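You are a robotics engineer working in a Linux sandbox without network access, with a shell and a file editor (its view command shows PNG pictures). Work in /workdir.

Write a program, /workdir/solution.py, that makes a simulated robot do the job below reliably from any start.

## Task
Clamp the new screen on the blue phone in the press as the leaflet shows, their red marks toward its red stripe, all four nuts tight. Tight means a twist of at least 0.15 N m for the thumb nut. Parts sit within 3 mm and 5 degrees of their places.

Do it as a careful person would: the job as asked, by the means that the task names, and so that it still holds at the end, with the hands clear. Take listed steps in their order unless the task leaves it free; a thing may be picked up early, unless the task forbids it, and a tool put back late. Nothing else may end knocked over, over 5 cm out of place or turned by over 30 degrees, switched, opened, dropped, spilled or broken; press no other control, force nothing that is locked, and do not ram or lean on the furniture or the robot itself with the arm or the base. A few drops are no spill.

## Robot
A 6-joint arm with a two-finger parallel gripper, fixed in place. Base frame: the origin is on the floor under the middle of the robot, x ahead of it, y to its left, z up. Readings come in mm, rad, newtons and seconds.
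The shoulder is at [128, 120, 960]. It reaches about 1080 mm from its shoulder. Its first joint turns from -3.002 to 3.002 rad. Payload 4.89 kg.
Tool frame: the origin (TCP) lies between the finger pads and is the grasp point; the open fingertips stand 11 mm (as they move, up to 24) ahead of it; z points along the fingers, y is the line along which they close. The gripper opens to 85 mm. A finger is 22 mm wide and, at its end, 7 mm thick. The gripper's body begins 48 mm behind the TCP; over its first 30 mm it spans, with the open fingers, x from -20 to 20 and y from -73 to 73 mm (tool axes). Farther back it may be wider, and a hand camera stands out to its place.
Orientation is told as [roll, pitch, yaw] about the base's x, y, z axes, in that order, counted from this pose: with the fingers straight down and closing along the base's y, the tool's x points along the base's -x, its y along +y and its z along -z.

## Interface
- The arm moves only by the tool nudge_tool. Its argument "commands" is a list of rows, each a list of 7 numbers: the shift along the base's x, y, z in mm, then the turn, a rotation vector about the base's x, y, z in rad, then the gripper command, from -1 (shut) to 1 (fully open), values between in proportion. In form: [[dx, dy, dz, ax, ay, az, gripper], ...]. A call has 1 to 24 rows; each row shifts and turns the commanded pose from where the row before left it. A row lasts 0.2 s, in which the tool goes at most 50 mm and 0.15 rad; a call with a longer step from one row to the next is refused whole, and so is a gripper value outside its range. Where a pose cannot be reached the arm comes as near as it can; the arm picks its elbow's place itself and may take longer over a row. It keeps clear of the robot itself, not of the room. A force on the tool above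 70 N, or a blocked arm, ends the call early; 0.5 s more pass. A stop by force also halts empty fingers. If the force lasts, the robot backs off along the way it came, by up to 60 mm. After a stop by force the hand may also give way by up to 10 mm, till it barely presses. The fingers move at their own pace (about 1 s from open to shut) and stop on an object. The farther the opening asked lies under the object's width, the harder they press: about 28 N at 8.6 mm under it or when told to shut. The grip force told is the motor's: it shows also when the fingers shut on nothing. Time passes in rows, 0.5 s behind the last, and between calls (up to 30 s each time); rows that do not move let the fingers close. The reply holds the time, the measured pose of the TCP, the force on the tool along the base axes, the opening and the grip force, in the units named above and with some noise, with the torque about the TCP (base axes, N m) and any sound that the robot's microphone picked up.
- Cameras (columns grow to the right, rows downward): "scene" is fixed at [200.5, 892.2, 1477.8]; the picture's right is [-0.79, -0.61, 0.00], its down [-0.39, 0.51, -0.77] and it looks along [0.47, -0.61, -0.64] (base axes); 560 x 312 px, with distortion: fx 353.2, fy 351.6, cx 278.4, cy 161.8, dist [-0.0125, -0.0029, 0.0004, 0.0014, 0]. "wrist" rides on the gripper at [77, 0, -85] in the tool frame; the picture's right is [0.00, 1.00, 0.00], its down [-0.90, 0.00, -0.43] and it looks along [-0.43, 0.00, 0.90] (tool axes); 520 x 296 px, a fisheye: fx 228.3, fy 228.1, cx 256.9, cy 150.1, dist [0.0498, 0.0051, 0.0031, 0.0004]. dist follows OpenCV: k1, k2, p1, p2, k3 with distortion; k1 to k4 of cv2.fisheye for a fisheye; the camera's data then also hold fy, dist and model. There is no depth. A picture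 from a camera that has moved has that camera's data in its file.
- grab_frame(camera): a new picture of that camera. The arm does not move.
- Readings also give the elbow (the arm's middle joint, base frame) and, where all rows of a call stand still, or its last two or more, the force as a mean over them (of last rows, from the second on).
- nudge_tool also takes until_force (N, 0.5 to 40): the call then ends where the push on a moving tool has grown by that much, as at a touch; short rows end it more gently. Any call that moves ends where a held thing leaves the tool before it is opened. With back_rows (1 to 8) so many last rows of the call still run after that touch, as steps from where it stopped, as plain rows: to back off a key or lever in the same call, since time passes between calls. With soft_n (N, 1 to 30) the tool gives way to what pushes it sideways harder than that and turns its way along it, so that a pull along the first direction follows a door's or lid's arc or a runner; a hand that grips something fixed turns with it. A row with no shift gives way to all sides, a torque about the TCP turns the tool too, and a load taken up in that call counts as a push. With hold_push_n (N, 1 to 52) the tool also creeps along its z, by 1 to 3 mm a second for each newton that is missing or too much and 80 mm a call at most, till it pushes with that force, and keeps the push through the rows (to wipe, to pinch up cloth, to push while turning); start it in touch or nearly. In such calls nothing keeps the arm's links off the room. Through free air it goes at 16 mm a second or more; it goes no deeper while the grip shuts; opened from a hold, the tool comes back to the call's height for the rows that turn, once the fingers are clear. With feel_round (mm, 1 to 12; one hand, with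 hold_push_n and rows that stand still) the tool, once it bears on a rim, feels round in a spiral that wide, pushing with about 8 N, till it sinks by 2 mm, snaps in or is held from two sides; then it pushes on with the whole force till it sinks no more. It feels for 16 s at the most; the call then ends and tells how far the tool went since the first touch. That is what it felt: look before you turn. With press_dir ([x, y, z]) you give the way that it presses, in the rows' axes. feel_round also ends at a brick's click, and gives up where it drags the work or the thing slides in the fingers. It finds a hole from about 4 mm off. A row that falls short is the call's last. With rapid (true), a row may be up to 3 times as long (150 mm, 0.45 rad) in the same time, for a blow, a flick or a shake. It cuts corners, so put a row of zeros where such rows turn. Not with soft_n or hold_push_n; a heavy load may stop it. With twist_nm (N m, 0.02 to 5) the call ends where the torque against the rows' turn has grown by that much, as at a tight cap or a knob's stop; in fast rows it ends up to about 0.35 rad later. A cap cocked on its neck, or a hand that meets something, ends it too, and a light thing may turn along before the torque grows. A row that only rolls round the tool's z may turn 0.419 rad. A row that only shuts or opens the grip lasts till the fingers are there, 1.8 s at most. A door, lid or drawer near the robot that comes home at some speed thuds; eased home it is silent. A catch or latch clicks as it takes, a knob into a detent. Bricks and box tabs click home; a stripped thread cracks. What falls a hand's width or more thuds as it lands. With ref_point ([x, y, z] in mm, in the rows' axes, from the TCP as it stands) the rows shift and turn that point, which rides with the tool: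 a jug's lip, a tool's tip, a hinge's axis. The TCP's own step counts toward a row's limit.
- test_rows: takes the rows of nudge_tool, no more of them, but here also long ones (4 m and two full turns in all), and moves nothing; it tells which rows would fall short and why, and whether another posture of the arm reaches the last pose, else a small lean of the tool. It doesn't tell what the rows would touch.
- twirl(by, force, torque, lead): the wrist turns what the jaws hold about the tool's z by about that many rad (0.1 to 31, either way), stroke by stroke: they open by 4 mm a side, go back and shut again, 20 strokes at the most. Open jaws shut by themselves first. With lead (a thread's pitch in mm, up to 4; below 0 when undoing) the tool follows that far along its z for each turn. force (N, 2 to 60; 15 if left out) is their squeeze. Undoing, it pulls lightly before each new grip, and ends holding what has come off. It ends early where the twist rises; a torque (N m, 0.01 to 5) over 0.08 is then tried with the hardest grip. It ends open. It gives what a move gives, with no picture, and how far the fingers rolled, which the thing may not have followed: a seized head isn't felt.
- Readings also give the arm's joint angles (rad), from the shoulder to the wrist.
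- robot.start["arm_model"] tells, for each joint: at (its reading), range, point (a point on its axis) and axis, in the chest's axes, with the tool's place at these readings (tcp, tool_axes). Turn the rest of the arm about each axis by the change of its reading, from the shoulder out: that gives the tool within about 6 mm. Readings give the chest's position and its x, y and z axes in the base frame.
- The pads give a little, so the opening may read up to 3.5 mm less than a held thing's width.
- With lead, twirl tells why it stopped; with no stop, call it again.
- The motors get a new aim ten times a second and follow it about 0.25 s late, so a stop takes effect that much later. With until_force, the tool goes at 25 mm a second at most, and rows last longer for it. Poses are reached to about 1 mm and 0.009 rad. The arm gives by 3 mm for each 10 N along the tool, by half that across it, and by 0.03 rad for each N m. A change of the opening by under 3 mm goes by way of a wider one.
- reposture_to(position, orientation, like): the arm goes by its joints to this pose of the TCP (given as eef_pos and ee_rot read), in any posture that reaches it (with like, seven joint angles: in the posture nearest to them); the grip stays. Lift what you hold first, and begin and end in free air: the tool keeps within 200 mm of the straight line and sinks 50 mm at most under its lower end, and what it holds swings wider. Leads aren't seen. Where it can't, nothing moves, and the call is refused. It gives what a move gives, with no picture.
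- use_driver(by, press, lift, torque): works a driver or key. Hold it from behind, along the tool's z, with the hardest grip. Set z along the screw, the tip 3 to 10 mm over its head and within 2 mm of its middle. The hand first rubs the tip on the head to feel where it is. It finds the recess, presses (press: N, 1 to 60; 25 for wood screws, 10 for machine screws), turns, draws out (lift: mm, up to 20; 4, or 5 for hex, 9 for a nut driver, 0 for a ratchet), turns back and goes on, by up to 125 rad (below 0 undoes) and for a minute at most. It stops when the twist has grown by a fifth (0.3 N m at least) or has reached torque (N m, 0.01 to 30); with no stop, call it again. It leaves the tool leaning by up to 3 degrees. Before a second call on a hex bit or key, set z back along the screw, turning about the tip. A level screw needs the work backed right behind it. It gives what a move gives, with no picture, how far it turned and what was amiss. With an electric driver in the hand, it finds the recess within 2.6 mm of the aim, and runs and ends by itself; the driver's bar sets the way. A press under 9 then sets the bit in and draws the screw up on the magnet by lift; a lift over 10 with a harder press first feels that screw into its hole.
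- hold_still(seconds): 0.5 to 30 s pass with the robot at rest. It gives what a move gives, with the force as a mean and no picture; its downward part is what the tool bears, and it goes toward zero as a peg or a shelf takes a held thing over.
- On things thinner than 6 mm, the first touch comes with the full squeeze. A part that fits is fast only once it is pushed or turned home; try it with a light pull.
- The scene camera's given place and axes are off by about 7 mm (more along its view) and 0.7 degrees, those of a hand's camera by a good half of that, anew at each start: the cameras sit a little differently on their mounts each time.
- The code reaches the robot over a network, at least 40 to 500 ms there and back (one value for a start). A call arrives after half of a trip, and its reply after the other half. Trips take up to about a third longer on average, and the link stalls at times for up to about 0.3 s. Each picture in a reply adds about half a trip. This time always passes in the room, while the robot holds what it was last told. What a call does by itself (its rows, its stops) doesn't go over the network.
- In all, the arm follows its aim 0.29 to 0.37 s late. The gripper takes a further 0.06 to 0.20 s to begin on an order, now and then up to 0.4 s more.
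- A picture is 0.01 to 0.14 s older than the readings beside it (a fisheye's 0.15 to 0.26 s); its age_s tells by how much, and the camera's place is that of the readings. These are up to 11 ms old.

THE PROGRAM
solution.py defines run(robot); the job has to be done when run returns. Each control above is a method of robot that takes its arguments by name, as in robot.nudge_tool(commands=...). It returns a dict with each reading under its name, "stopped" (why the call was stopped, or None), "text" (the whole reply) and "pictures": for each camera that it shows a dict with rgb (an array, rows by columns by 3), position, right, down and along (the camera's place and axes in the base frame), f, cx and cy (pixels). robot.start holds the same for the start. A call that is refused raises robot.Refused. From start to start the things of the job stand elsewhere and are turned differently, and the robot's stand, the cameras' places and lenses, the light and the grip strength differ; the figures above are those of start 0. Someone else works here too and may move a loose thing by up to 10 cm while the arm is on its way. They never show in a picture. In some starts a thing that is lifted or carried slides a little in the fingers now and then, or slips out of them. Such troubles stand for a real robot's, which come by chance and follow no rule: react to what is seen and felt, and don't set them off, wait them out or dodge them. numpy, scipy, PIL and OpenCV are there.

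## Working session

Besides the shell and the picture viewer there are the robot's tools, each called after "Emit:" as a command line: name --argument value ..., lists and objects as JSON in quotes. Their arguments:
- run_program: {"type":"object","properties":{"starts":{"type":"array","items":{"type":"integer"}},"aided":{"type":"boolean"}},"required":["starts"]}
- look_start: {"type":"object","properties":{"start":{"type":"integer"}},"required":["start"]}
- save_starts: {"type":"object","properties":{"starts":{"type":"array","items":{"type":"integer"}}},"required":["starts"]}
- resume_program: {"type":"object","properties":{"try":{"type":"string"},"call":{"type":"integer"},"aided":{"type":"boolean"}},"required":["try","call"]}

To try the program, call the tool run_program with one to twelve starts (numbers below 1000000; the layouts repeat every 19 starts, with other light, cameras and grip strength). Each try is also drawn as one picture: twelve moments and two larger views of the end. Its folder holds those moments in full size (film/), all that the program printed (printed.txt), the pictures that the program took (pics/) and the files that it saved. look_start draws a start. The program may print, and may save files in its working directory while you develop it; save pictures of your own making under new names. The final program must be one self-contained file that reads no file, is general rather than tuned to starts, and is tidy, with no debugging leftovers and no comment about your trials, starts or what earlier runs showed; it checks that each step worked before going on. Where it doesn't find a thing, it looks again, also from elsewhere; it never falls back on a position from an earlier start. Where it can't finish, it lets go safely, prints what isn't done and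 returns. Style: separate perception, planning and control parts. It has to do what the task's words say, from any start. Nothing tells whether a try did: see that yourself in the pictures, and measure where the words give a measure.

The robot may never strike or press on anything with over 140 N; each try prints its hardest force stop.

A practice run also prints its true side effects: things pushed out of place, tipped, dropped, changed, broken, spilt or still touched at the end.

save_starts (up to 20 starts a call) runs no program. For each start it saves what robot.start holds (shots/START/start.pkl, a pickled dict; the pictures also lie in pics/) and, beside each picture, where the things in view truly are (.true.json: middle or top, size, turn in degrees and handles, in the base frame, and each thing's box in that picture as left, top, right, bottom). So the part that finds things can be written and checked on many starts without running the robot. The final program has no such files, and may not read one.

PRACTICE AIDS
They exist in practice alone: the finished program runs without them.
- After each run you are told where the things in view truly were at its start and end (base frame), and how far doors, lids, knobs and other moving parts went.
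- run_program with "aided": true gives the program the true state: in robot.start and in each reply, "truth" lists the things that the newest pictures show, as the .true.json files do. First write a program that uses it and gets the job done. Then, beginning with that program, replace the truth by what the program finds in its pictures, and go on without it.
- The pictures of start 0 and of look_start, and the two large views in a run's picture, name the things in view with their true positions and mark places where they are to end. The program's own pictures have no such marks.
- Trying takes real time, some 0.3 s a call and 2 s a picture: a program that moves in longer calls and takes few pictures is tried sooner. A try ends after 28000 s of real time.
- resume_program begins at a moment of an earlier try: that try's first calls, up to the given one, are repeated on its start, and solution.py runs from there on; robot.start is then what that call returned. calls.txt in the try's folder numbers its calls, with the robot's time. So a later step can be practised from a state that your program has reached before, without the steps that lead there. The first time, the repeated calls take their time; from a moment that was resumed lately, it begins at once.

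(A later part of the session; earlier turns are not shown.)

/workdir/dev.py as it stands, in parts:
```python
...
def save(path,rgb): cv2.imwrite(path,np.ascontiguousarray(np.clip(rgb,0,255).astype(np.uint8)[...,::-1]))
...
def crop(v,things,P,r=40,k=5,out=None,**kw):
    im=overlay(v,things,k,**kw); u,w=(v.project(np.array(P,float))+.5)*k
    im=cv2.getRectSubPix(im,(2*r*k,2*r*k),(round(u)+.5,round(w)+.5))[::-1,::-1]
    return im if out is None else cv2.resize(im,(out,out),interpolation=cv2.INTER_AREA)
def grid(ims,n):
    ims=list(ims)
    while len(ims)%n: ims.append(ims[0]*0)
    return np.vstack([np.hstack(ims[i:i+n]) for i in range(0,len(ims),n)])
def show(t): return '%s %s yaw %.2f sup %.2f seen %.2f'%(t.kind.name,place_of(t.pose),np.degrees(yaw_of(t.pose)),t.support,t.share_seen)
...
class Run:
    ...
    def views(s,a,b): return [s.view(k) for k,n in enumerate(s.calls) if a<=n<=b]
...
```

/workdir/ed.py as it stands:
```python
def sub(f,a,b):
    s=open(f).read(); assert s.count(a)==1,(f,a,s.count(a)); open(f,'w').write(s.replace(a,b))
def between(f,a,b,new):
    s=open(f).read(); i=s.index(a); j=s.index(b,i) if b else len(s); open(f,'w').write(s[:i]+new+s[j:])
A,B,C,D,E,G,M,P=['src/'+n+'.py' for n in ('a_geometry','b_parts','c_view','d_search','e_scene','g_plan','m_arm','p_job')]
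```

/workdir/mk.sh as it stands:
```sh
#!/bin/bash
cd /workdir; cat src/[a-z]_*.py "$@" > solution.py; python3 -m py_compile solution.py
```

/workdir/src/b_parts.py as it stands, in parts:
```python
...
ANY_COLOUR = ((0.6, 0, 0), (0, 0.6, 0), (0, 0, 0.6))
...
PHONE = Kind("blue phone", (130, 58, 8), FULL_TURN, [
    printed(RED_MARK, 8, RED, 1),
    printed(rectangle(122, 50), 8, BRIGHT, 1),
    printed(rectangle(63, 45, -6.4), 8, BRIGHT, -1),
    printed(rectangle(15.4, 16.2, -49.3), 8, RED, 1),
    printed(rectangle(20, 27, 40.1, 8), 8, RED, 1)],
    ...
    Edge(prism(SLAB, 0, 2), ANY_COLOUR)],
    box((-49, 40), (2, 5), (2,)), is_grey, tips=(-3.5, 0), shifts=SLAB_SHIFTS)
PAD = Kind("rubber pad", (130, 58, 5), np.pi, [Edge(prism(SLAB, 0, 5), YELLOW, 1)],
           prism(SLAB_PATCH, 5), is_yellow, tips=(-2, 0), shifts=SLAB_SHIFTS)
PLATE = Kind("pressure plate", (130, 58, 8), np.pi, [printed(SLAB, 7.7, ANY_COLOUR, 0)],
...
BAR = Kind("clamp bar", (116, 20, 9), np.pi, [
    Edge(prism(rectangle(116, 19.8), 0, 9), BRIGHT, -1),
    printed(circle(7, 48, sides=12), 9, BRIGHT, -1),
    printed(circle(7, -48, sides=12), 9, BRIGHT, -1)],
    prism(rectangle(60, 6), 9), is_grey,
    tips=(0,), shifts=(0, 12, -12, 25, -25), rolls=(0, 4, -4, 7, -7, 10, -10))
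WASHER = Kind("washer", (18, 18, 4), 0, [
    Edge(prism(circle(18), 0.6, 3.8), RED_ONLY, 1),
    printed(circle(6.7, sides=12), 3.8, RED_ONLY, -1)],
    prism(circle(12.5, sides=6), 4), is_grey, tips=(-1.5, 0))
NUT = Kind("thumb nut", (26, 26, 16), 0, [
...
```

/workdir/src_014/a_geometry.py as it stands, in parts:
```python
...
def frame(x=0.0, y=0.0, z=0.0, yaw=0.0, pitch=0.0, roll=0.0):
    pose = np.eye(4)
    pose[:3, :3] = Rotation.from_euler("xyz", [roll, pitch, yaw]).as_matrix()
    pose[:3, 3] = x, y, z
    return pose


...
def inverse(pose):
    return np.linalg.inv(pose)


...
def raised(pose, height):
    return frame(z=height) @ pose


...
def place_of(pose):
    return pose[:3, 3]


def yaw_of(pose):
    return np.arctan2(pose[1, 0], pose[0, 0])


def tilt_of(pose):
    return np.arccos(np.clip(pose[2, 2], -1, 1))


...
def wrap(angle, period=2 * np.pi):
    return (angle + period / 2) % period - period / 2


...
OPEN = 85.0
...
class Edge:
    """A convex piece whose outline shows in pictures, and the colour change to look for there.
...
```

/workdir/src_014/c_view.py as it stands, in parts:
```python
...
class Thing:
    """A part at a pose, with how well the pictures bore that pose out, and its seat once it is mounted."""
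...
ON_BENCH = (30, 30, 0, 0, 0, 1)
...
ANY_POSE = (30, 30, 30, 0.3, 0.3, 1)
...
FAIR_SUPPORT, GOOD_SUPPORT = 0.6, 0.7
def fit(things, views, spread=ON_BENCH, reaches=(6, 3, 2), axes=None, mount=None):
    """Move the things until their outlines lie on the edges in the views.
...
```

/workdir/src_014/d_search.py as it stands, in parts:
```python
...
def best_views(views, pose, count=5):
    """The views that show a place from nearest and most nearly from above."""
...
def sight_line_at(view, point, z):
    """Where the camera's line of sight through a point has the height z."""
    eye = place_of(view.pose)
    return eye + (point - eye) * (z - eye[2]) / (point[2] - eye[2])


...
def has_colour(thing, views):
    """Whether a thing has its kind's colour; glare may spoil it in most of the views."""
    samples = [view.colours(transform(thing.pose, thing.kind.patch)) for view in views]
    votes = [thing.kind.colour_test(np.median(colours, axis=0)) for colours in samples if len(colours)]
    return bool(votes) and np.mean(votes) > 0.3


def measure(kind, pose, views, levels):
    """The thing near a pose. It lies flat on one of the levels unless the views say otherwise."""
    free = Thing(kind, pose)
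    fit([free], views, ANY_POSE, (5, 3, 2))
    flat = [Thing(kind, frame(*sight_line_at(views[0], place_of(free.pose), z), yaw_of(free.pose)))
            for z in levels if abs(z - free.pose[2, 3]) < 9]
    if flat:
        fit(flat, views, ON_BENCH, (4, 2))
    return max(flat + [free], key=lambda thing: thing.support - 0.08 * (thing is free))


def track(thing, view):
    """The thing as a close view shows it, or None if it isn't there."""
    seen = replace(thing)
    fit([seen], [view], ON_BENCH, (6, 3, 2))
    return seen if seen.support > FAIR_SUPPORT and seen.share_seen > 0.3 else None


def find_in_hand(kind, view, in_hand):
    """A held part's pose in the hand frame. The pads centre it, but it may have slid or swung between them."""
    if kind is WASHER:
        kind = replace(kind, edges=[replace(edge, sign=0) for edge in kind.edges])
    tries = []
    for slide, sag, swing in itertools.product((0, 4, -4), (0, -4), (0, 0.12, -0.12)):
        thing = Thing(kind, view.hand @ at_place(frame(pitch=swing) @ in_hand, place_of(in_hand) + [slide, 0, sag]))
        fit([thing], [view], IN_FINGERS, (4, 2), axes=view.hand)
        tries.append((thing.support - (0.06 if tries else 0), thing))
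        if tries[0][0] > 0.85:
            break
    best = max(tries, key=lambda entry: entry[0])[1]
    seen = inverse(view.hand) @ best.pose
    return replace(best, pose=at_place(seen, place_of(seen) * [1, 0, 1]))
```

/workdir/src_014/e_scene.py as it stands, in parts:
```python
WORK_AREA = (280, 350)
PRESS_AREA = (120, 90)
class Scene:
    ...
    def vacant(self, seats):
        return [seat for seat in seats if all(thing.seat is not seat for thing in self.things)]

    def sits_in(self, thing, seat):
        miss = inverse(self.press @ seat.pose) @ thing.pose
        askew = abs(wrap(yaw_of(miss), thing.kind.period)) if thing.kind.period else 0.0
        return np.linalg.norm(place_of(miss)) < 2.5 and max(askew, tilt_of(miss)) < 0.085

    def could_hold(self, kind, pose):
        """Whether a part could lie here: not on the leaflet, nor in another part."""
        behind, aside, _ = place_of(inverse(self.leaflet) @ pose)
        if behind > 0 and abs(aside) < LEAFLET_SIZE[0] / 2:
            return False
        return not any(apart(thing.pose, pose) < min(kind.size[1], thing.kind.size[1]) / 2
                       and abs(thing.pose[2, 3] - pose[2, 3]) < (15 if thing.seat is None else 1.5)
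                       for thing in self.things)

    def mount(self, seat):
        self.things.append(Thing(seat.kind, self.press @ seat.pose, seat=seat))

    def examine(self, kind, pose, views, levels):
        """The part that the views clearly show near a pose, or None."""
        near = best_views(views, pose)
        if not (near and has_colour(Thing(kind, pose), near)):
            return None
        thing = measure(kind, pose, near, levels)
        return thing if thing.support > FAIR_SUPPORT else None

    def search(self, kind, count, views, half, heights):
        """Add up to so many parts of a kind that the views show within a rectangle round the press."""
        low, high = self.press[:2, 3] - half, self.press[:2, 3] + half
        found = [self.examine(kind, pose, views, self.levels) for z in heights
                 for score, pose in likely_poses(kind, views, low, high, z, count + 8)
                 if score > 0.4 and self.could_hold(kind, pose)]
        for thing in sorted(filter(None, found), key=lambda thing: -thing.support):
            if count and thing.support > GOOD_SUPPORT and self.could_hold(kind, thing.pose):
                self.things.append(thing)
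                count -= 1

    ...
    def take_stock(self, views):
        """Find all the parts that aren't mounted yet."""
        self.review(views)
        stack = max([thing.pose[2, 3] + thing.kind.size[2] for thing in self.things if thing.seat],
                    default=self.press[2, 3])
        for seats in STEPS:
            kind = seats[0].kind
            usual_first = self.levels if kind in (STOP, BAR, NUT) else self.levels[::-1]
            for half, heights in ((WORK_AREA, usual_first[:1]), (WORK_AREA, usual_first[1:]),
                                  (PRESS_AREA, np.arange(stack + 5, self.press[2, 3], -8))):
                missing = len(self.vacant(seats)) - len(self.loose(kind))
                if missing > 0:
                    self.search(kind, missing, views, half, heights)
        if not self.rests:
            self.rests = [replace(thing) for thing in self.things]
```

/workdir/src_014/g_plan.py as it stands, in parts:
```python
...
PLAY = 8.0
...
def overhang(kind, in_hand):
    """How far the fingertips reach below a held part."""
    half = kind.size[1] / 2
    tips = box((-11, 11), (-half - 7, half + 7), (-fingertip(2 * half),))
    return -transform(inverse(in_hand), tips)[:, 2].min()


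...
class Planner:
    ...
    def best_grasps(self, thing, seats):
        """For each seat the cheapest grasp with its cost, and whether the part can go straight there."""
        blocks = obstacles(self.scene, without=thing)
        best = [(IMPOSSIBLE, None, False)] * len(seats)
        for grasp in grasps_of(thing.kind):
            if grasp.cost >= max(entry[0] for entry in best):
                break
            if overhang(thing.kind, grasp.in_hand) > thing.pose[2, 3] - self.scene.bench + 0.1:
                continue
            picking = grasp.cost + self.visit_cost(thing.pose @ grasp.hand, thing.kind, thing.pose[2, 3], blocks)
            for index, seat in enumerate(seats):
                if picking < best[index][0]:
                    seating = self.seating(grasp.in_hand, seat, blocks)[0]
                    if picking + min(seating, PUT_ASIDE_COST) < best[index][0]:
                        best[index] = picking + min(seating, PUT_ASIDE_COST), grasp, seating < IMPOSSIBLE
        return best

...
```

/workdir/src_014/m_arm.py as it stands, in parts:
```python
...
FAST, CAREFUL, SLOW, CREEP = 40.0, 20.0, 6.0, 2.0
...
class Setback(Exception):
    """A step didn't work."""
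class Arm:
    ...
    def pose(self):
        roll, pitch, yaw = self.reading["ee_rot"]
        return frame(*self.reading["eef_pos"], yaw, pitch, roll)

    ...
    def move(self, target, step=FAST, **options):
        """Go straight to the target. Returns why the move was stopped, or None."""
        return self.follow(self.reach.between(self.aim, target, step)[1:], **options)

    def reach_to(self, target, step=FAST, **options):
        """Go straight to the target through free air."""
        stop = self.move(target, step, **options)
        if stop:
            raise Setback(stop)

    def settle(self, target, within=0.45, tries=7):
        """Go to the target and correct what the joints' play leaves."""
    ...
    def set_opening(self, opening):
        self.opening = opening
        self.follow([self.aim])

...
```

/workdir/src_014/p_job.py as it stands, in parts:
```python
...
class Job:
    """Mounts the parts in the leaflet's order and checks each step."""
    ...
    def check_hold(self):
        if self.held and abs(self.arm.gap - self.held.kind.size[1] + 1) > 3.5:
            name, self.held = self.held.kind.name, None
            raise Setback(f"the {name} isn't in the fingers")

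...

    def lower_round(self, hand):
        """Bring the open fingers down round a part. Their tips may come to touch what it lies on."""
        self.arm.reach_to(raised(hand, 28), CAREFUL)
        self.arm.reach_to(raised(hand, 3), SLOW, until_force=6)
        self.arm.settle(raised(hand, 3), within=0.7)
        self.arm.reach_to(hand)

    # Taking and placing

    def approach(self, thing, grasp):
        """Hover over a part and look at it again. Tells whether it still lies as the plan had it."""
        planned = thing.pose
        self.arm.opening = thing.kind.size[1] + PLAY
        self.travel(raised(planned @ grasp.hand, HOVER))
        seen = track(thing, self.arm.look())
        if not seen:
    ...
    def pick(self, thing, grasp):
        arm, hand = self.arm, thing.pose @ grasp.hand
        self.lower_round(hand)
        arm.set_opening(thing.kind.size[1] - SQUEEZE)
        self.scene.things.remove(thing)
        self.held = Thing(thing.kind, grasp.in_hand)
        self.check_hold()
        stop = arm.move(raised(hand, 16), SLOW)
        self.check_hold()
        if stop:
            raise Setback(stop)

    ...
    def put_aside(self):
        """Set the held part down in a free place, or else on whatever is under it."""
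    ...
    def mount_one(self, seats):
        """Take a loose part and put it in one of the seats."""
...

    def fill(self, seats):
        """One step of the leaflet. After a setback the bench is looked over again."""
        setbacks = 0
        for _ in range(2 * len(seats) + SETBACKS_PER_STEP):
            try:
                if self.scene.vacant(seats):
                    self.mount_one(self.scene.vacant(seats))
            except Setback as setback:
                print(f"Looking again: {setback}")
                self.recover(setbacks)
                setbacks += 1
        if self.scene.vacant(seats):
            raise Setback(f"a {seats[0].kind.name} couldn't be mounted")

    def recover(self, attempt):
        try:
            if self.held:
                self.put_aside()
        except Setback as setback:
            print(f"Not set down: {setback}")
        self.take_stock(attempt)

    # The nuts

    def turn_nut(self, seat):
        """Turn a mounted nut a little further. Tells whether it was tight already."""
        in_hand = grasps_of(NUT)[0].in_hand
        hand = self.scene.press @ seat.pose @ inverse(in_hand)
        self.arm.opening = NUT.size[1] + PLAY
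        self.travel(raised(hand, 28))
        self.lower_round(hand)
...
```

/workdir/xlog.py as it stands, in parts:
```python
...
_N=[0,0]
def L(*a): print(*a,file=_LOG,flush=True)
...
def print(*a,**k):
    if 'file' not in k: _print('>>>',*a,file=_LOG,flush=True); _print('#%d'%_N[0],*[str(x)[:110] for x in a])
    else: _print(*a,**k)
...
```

View /workdir/v/a.png

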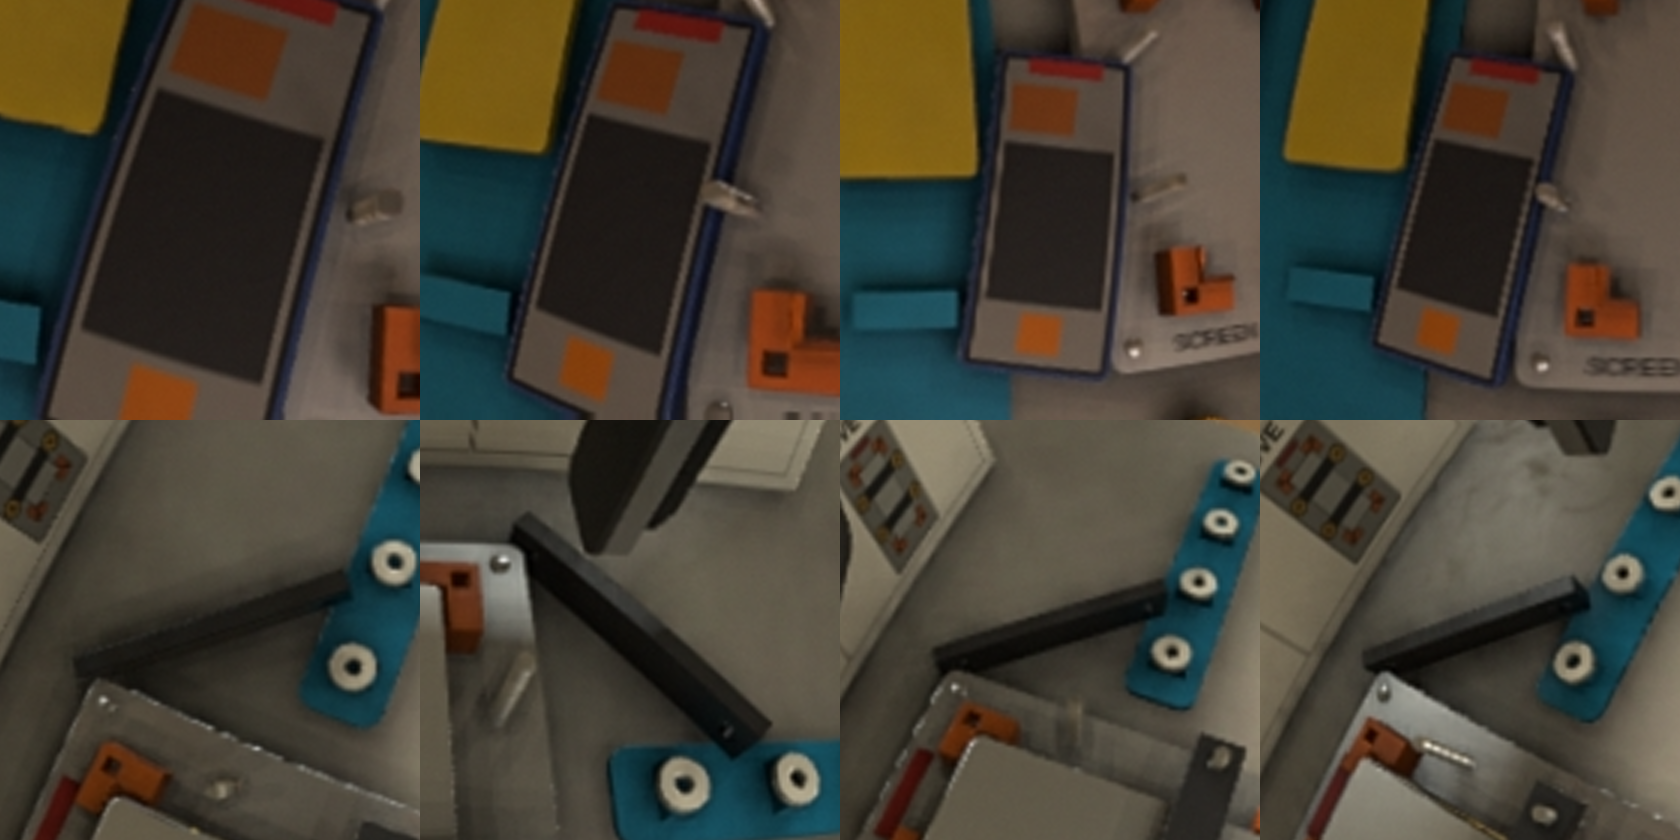

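```bash
cd /workdir && export OMP_NUM_THREADS=1 OPENBLAS_NUM_THREADS=1 && cat > t11.py <<'E'
from dev import *
import time
ims=[]
e=lambda p:np.degrees(Rotation.from_matrix(p[:3,:3]).as_euler('xyz'))
for run,a,b,kind,P,att in (('014_start48',174,207,PHONE,frame(687,390,748,np.radians(-9)),np.eye(4)),('013_start38',421,456,BAR,frame(781,303,742,np.radians(42)),frame(0,4.5,10,roll=np.pi/2))):
    R=Run(run); V=best_views(R.views(a,b),P)
    res=[]
    for r,p in itertools.product((0,.25,-.25),(0,.15,-.15)):
        t=time.time(); th=Thing(kind,P@frame(pitch=p,roll=r)@att); fit([th],V,ANY_POSE,(8,5,3,2)); print(r,p,show(th),e(th.pose),'%.2fs'%(time.time()-t)); res.append(th)
    th=max(res,key=lambda t:t.support)
    for v in V[:4]: ims.append(crop(v,[th],place_of(P),70,3))
save('v/a.png',grid(ims,4))
E
python3 t11.py | sed 's/array//g'
```

```text
0 0 blue phone [685.27 388.98 749.76] yaw -10.31 sup 0.99 seen 1.00 [ -7.46  -1.41 -10.31] 0.22s
0 0.15 blue phone [685.27 388.98 749.76] yaw -10.31 sup 0.99 seen 1.00 [ -7.46  -1.41 -10.31] 0.22s
0 -0.15 blue phone [685.27 388.98 749.76] yaw -10.31 sup 0.99 seen 1.00 [ -7.46  -1.41 -10.31] 0.22s
0.25 0 blue phone [685.27 388.98 749.76] yaw -10.30 sup 0.99 seen 1.00 [ -7.46  -1.41 -10.3 ] 0.30s
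0.25 0.15 blue phone [685.27 388.98 749.75] yaw -10.30 sup 0.99 seen 1.00 [ -7.46  -1.41 -10.3 ] 0.20s
0.25 -0.15 blue phone [685.27 388.98 749.75] yaw -10.31 sup 0.99 seen 1.00 [ -7.46  -1.41 -10.31] 0.22s
-0.25 0 blue phone [685.27 388.98 749.75] yaw -10.31 sup 0.99 seen 1.00 [ -7.47  -1.41 -10.31] 0.22s
-0.25 0.15 blue phone [685.27 388.98 749.76] yaw -10.31 sup 0.99 seen 1.00 [ -7.46  -1.41 -10.31] 0.21s
-0.25 -0.15 blue phone [685.27 388.98 749.76] yaw -10.31 sup 0.99 seen 1.00 [ -7.47  -1.41 -10.31] 0.22s
0 0 clamp bar [777.55 305.76 751.91] yaw 41.25 sup 0.73 seen 1.00 [89.98  1.56 41.25] 0.26s
0 0.15 clamp bar [777.55 305.77 751.91] yaw 41.27 sup 0.73 seen 1.00 [89.95  1.54 41.27] 0.26s
0 -0.15 clamp bar [777.55 305.76 751.91] yaw 41.24 sup 0.73 seen 1.00 [89.98  1.55 41.24] 0.21s
0.25 0 clamp bar [777.54 305.76 751.92] yaw 41.24 sup 0.73 seen 1.00 [90.04  1.54 41.24] 0.13s
0.25 0.15 clamp bar [777.55 305.76 751.92] yaw 41.25 sup 0.73 seen 1.00 [90.04  1.55 41.25] 0.15s
0.25 -0.15 clamp bar [777.55 305.76 751.92] yaw 41.23 sup 0.73 seen 1.00 [90.03  1.55 41.23] 0.21s
-0.25 0 clamp bar [777.57 305.69 751.69] yaw 41.53 sup 0.68 seen 1.00 [88.3   1.25 41.53] 0.17s
-0.25 0.15 clamp bar [777.59 305.67 751.62] yaw 41.63 sup 0.68 seen 1.00 [87.98  1.23 41.63] 0.14s
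-0.25 -0.15 clamp bar [777.58 305.67 751.66] yaw 41.38 sup 0.68 seen 1.00 [88.21  1.33 41.38] 0.14s
```

View /workdir/v/a.png

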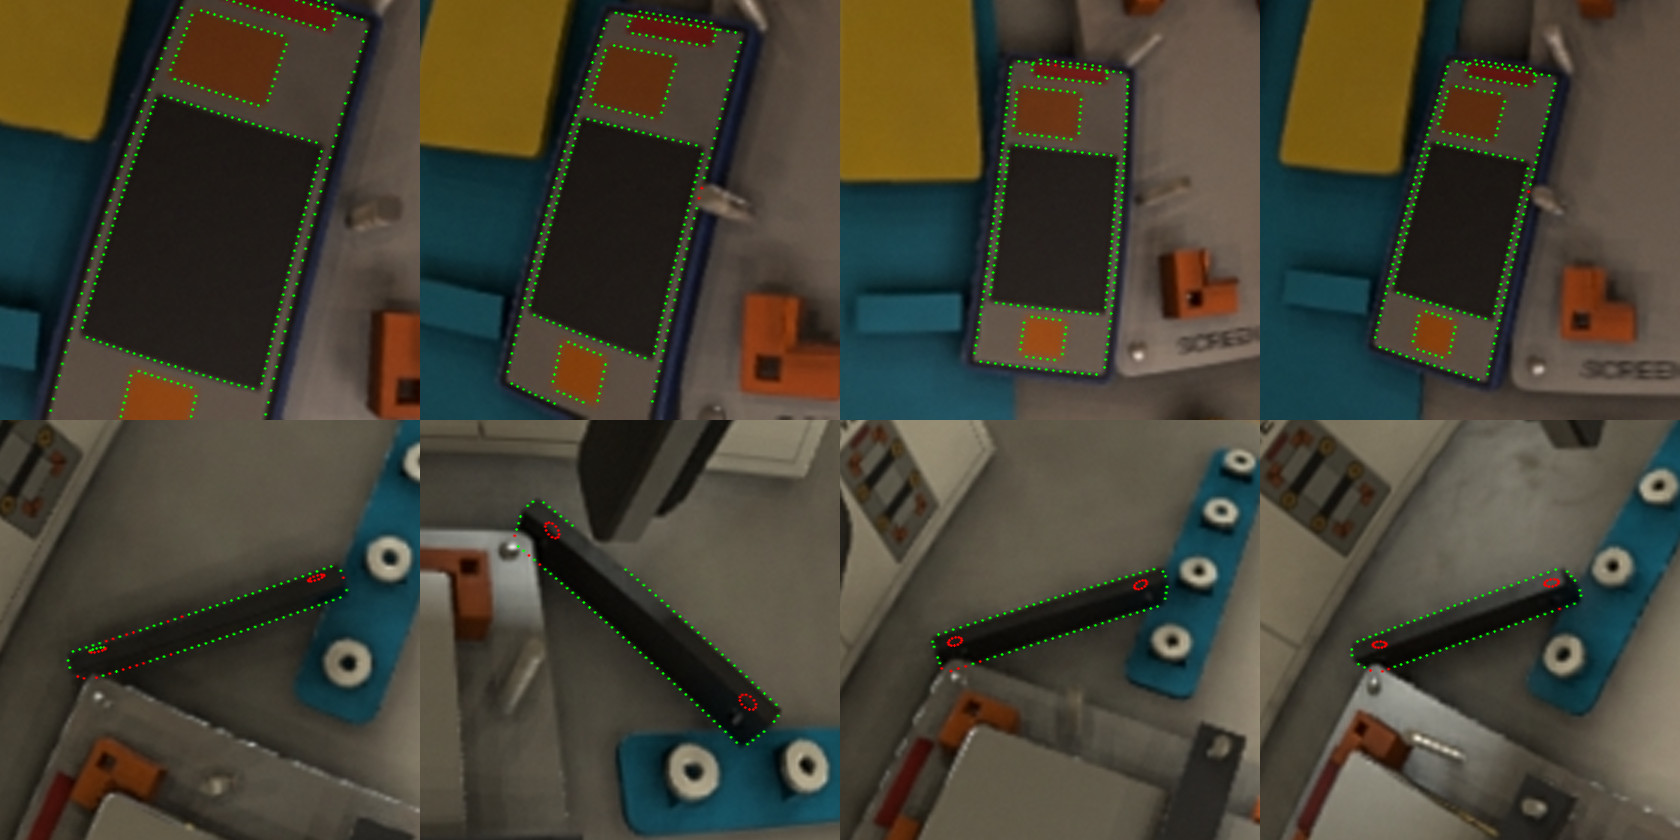

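```bash
cd /workdir && export OMP_NUM_THREADS=1 OPENBLAS_NUM_THREADS=1 && python3 - <<'E'
from ed import *
between(D,'def measure(','def track(','''def measure(kind, pose, views, levels):
    """The thing near a pose. It lies flat on one of the levels unless the views say otherwise."""
    free = Thing(kind, pose)
    fit([free], views, ANY_POSE, (8, 5, 3, 2))
    flat = [Thing(kind, frame(*sight_line_at(views[0], place_of(free.pose), z), yaw_of(free.pose)))
            for z in levels if abs(z - free.pose[2, 3]) < 9]
    if flat:
        fit(flat, views, ON_BENCH, (4, 2))
    for thing in flat:
        if abs(thing.pose[2, 3] - free.pose[2, 3]) < 2 and tilt_of(free.pose) < 0.035:
            return thing
    return max(flat + [free], key=lambda thing: thing.support - 0.08 * (thing is free))


''')
sub(D,'''    if kind is WASHER:
        kind = replace(kind, edges=[replace(edge, sign=0) for edge in kind.edges])
    tries = []
    for slide, sag, swing in itertools.product((0, 4, -4), (0, -4), (0, 0.12, -0.12)):
''','''    sags, swings, tries = (0, -4), (0, 0.12, -0.12), []
    if kind is WASHER:
        kind, sags, swings = replace(kind, edges=[Edge(kind.edges[0].corners, ANY_COLOUR)]), (0,), (0,)
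    for slide, sag, swing in itertools.product((0, 4, -4), sags, swings):
''')
between(E,'    def sits_in(','    def could_hold(','''    def sits_in(self, thing, seat):
        miss = inverse(self.press @ seat.pose) @ thing.pose
        askew = abs(wrap(yaw_of(miss), thing.kind.period)) if thing.kind.period else 0.0
        return np.abs(place_of(miss)).max() < 2.1 and max(askew, tilt_of(miss)) < 0.085

''')
between(E,'    def examine(','    def search(','''    def examine(self, kind, pose, views, levels):
        """The part that the views clearly show near a pose, or None."""
        near = best_views(views, pose)
        thing = near and measure(kind, pose, near, levels)
        return thing if thing and thing.support > FAIR_SUPPORT and has_colour(thing, near) else None

''')
sub(E,'''(WORK_AREA, usual_first[1:]),
                                  (PRESS_AREA, np.arange(stack + 5, self.press[2, 3], -8))):''','''(WORK_AREA, usual_first[1:]),
                                  (WORK_AREA, self.bench + np.array([6, 18])),
                                  (PRESS_AREA, np.arange(self.bench + 26, stack + 20, 7))):''')
between(P,'    def fill(','    # The nuts','''    def fill(self, seats):
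        """One step of the leaflet. After a setback the bench is looked over again."""
        setbacks, unsure = 0, False
        for _ in range(2 * len(seats) + SETBACKS_PER_STEP):
            try:
                if unsure:
                    unsure = False
                    self.recover(setbacks - 1)
                if not self.scene.vacant(seats):
                    return
                self.mount_one(self.scene.vacant(seats))
            except Setback as setback:
                print(f"Looking again: {setback}")
                setbacks, unsure = setbacks + 1, True
        raise Setback(f"a {seats[0].kind.name} couldn't be mounted")

    def recover(self, attempt):
        if self.held:
            self.put_aside()
        self.take_stock(attempt)

''')
sub(P,'''            name, self.held = self.held.kind.name, None
''','''            (name, width), self.held = (self.held.kind.name, self.held.kind.size[1]), None
            self.arm.set_opening(width + PLAY)
''')
between(P,'    def lower_round(','    # Taking and placing','''    def lower_round(self, hand):
        """Bring the open fingers down round a part. Their tips may come to touch what it lies on."""
        self.arm.reach_to(raised(hand, 28), CAREFUL)
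        self.arm.reach_to(raised(hand, 7), SLOW, until_force=6)
        self.arm.settle(raised(hand, 7), within=0.7)
        self.arm.move(hand, CREEP, until_force=4)

''')
sub(P,'''        self.held = Thing(thing.kind, grasp.in_hand)
        self.check_hold()
        stop = arm.move(raised(hand, 16), SLOW)
''','''        self.held = Thing(thing.kind, raised(grasp.in_hand, (inverse(arm.pose) @ hand)[2, 3]))
        self.check_hold()
        stop = arm.move(raised(arm.aim, 16), SLOW)
''')
sub(G,'''            if overhang(thing.kind, grasp.in_hand) > thing.pose[2, 3] - self.scene.bench + 0.1:
                continue
''','')
sub(B,'tips=(-2, 0)','tips=(-2,)'); sub(B,'tips=(-3.5, 0)','tips=(-3.5,)'); sub(B,'tips=(-1.5, 0)','tips=(-1.5,)')
E
cat > xdrop.py <<'E'


# ---- development: let go of parts on the way ----
import pickle as _pickle
_D={'rows':None,'n':0,'truth':[],'job':None,'dropped':0}
_RNG=np.random.default_rng()
DROP_P=0.75
def _chosen(job):
    k=int(job.arm.robot.start['eef_pos'][0]*10+job.arm.robot.start['eef_pos'][1]*10+_D['salt'])
    return _D['kinds']
_pick=Job.pick
def _pick2(job,thing,grasp):
    _D['job']=job
    _D['rows']=int(_RNG.integers(1,16)) if thing.kind.name.split(',')[0] in _D['kinds'] and _RNG.random()<DROP_P and _D['dropped']<_D['most'] else None
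    return _pick(job,thing,grasp)
Job.pick=_pick2
class _Drop:
    def __init__(s,r): s.r=r; s.start=r.start; s.Refused=r.Refused
    def __getattr__(s,n): return getattr(s.r,n)
    def grab_frame(s,**k):
        l=s.r.grab_frame(**k)
        if 'truth' in l: _D['truth'].append((_N[0]+1,l['truth'])); _pickle.dump(_D['truth'],open('truth.pkl','wb'))
        return l
    def twirl(s,**k): return s.r.twirl(**k)
    def nudge_tool(s,commands,**k):
        job=_D['job']
        if job and job.held and _D['rows'] is not None:
            if k or any(abs(r[0])+abs(r[1])+abs(r[2])<1e-9 for r in commands): _D['rows']=None
            elif _D['rows']<len(commands) or (len(commands)<3 and _D['rows']>3 and commands[0][2]<0):
                i=min(_D['rows'],len(commands)-1); _D['rows']=None; g=commands[0][6]; _D['dropped']+=1
                wide=2*(job.held.kind.size[1]+10)/OPEN-1
                L('DROP',job.held.kind.name,'at',place_of(job.arm.aim@job.held.pose)+np.sum([r[:3] for r in commands[:i+1]],0)-place_of(job.scene.press))
                s.r.nudge_tool(commands=[r[:6]+[wide if j>=i else g] for j,r in enumerate(commands)])
                return s.r.nudge_tool(commands=[[0]*6+[g]])
            else: _D['rows']-=len(commands)
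        return s.r.nudge_tool(commands=commands,**k)
_fill=Job.fill
def _fill2(job,seats):
    if seats[0].kind.name in _D['kinds']: _D['dropped']=0; _D['most']=max(2,len(seats))
    try: _fill(job,seats)
    except Setback as e:
        print('GIVEUP',e)
        try: job.recover(0)
        except Setback: pass
        for seat in job.scene.vacant(seats): job.scene.mount(seat)
Job.fill=_fill2
SETBACKS_PER_STEP=4
FIRST_TURN=7.0
Job.tighten=lambda j:None
_run2=run
def run(robot):
    _D['kinds']=DROP_KINDS; _D['most']=2
    _run2(_Drop(robot))
DROP_KINDS=['corner stop','blue phone','new screen','rubber pad','pressure plate','clamp bar','washer','thumb nut']
E
sed -i 's/>2700/>4500/' xlog.py; sed -i '/^def _chosen/,/^    return _D/d' xdrop.py; ./mk.sh xlog.py xdrop.py
```

```text
(no output)
```

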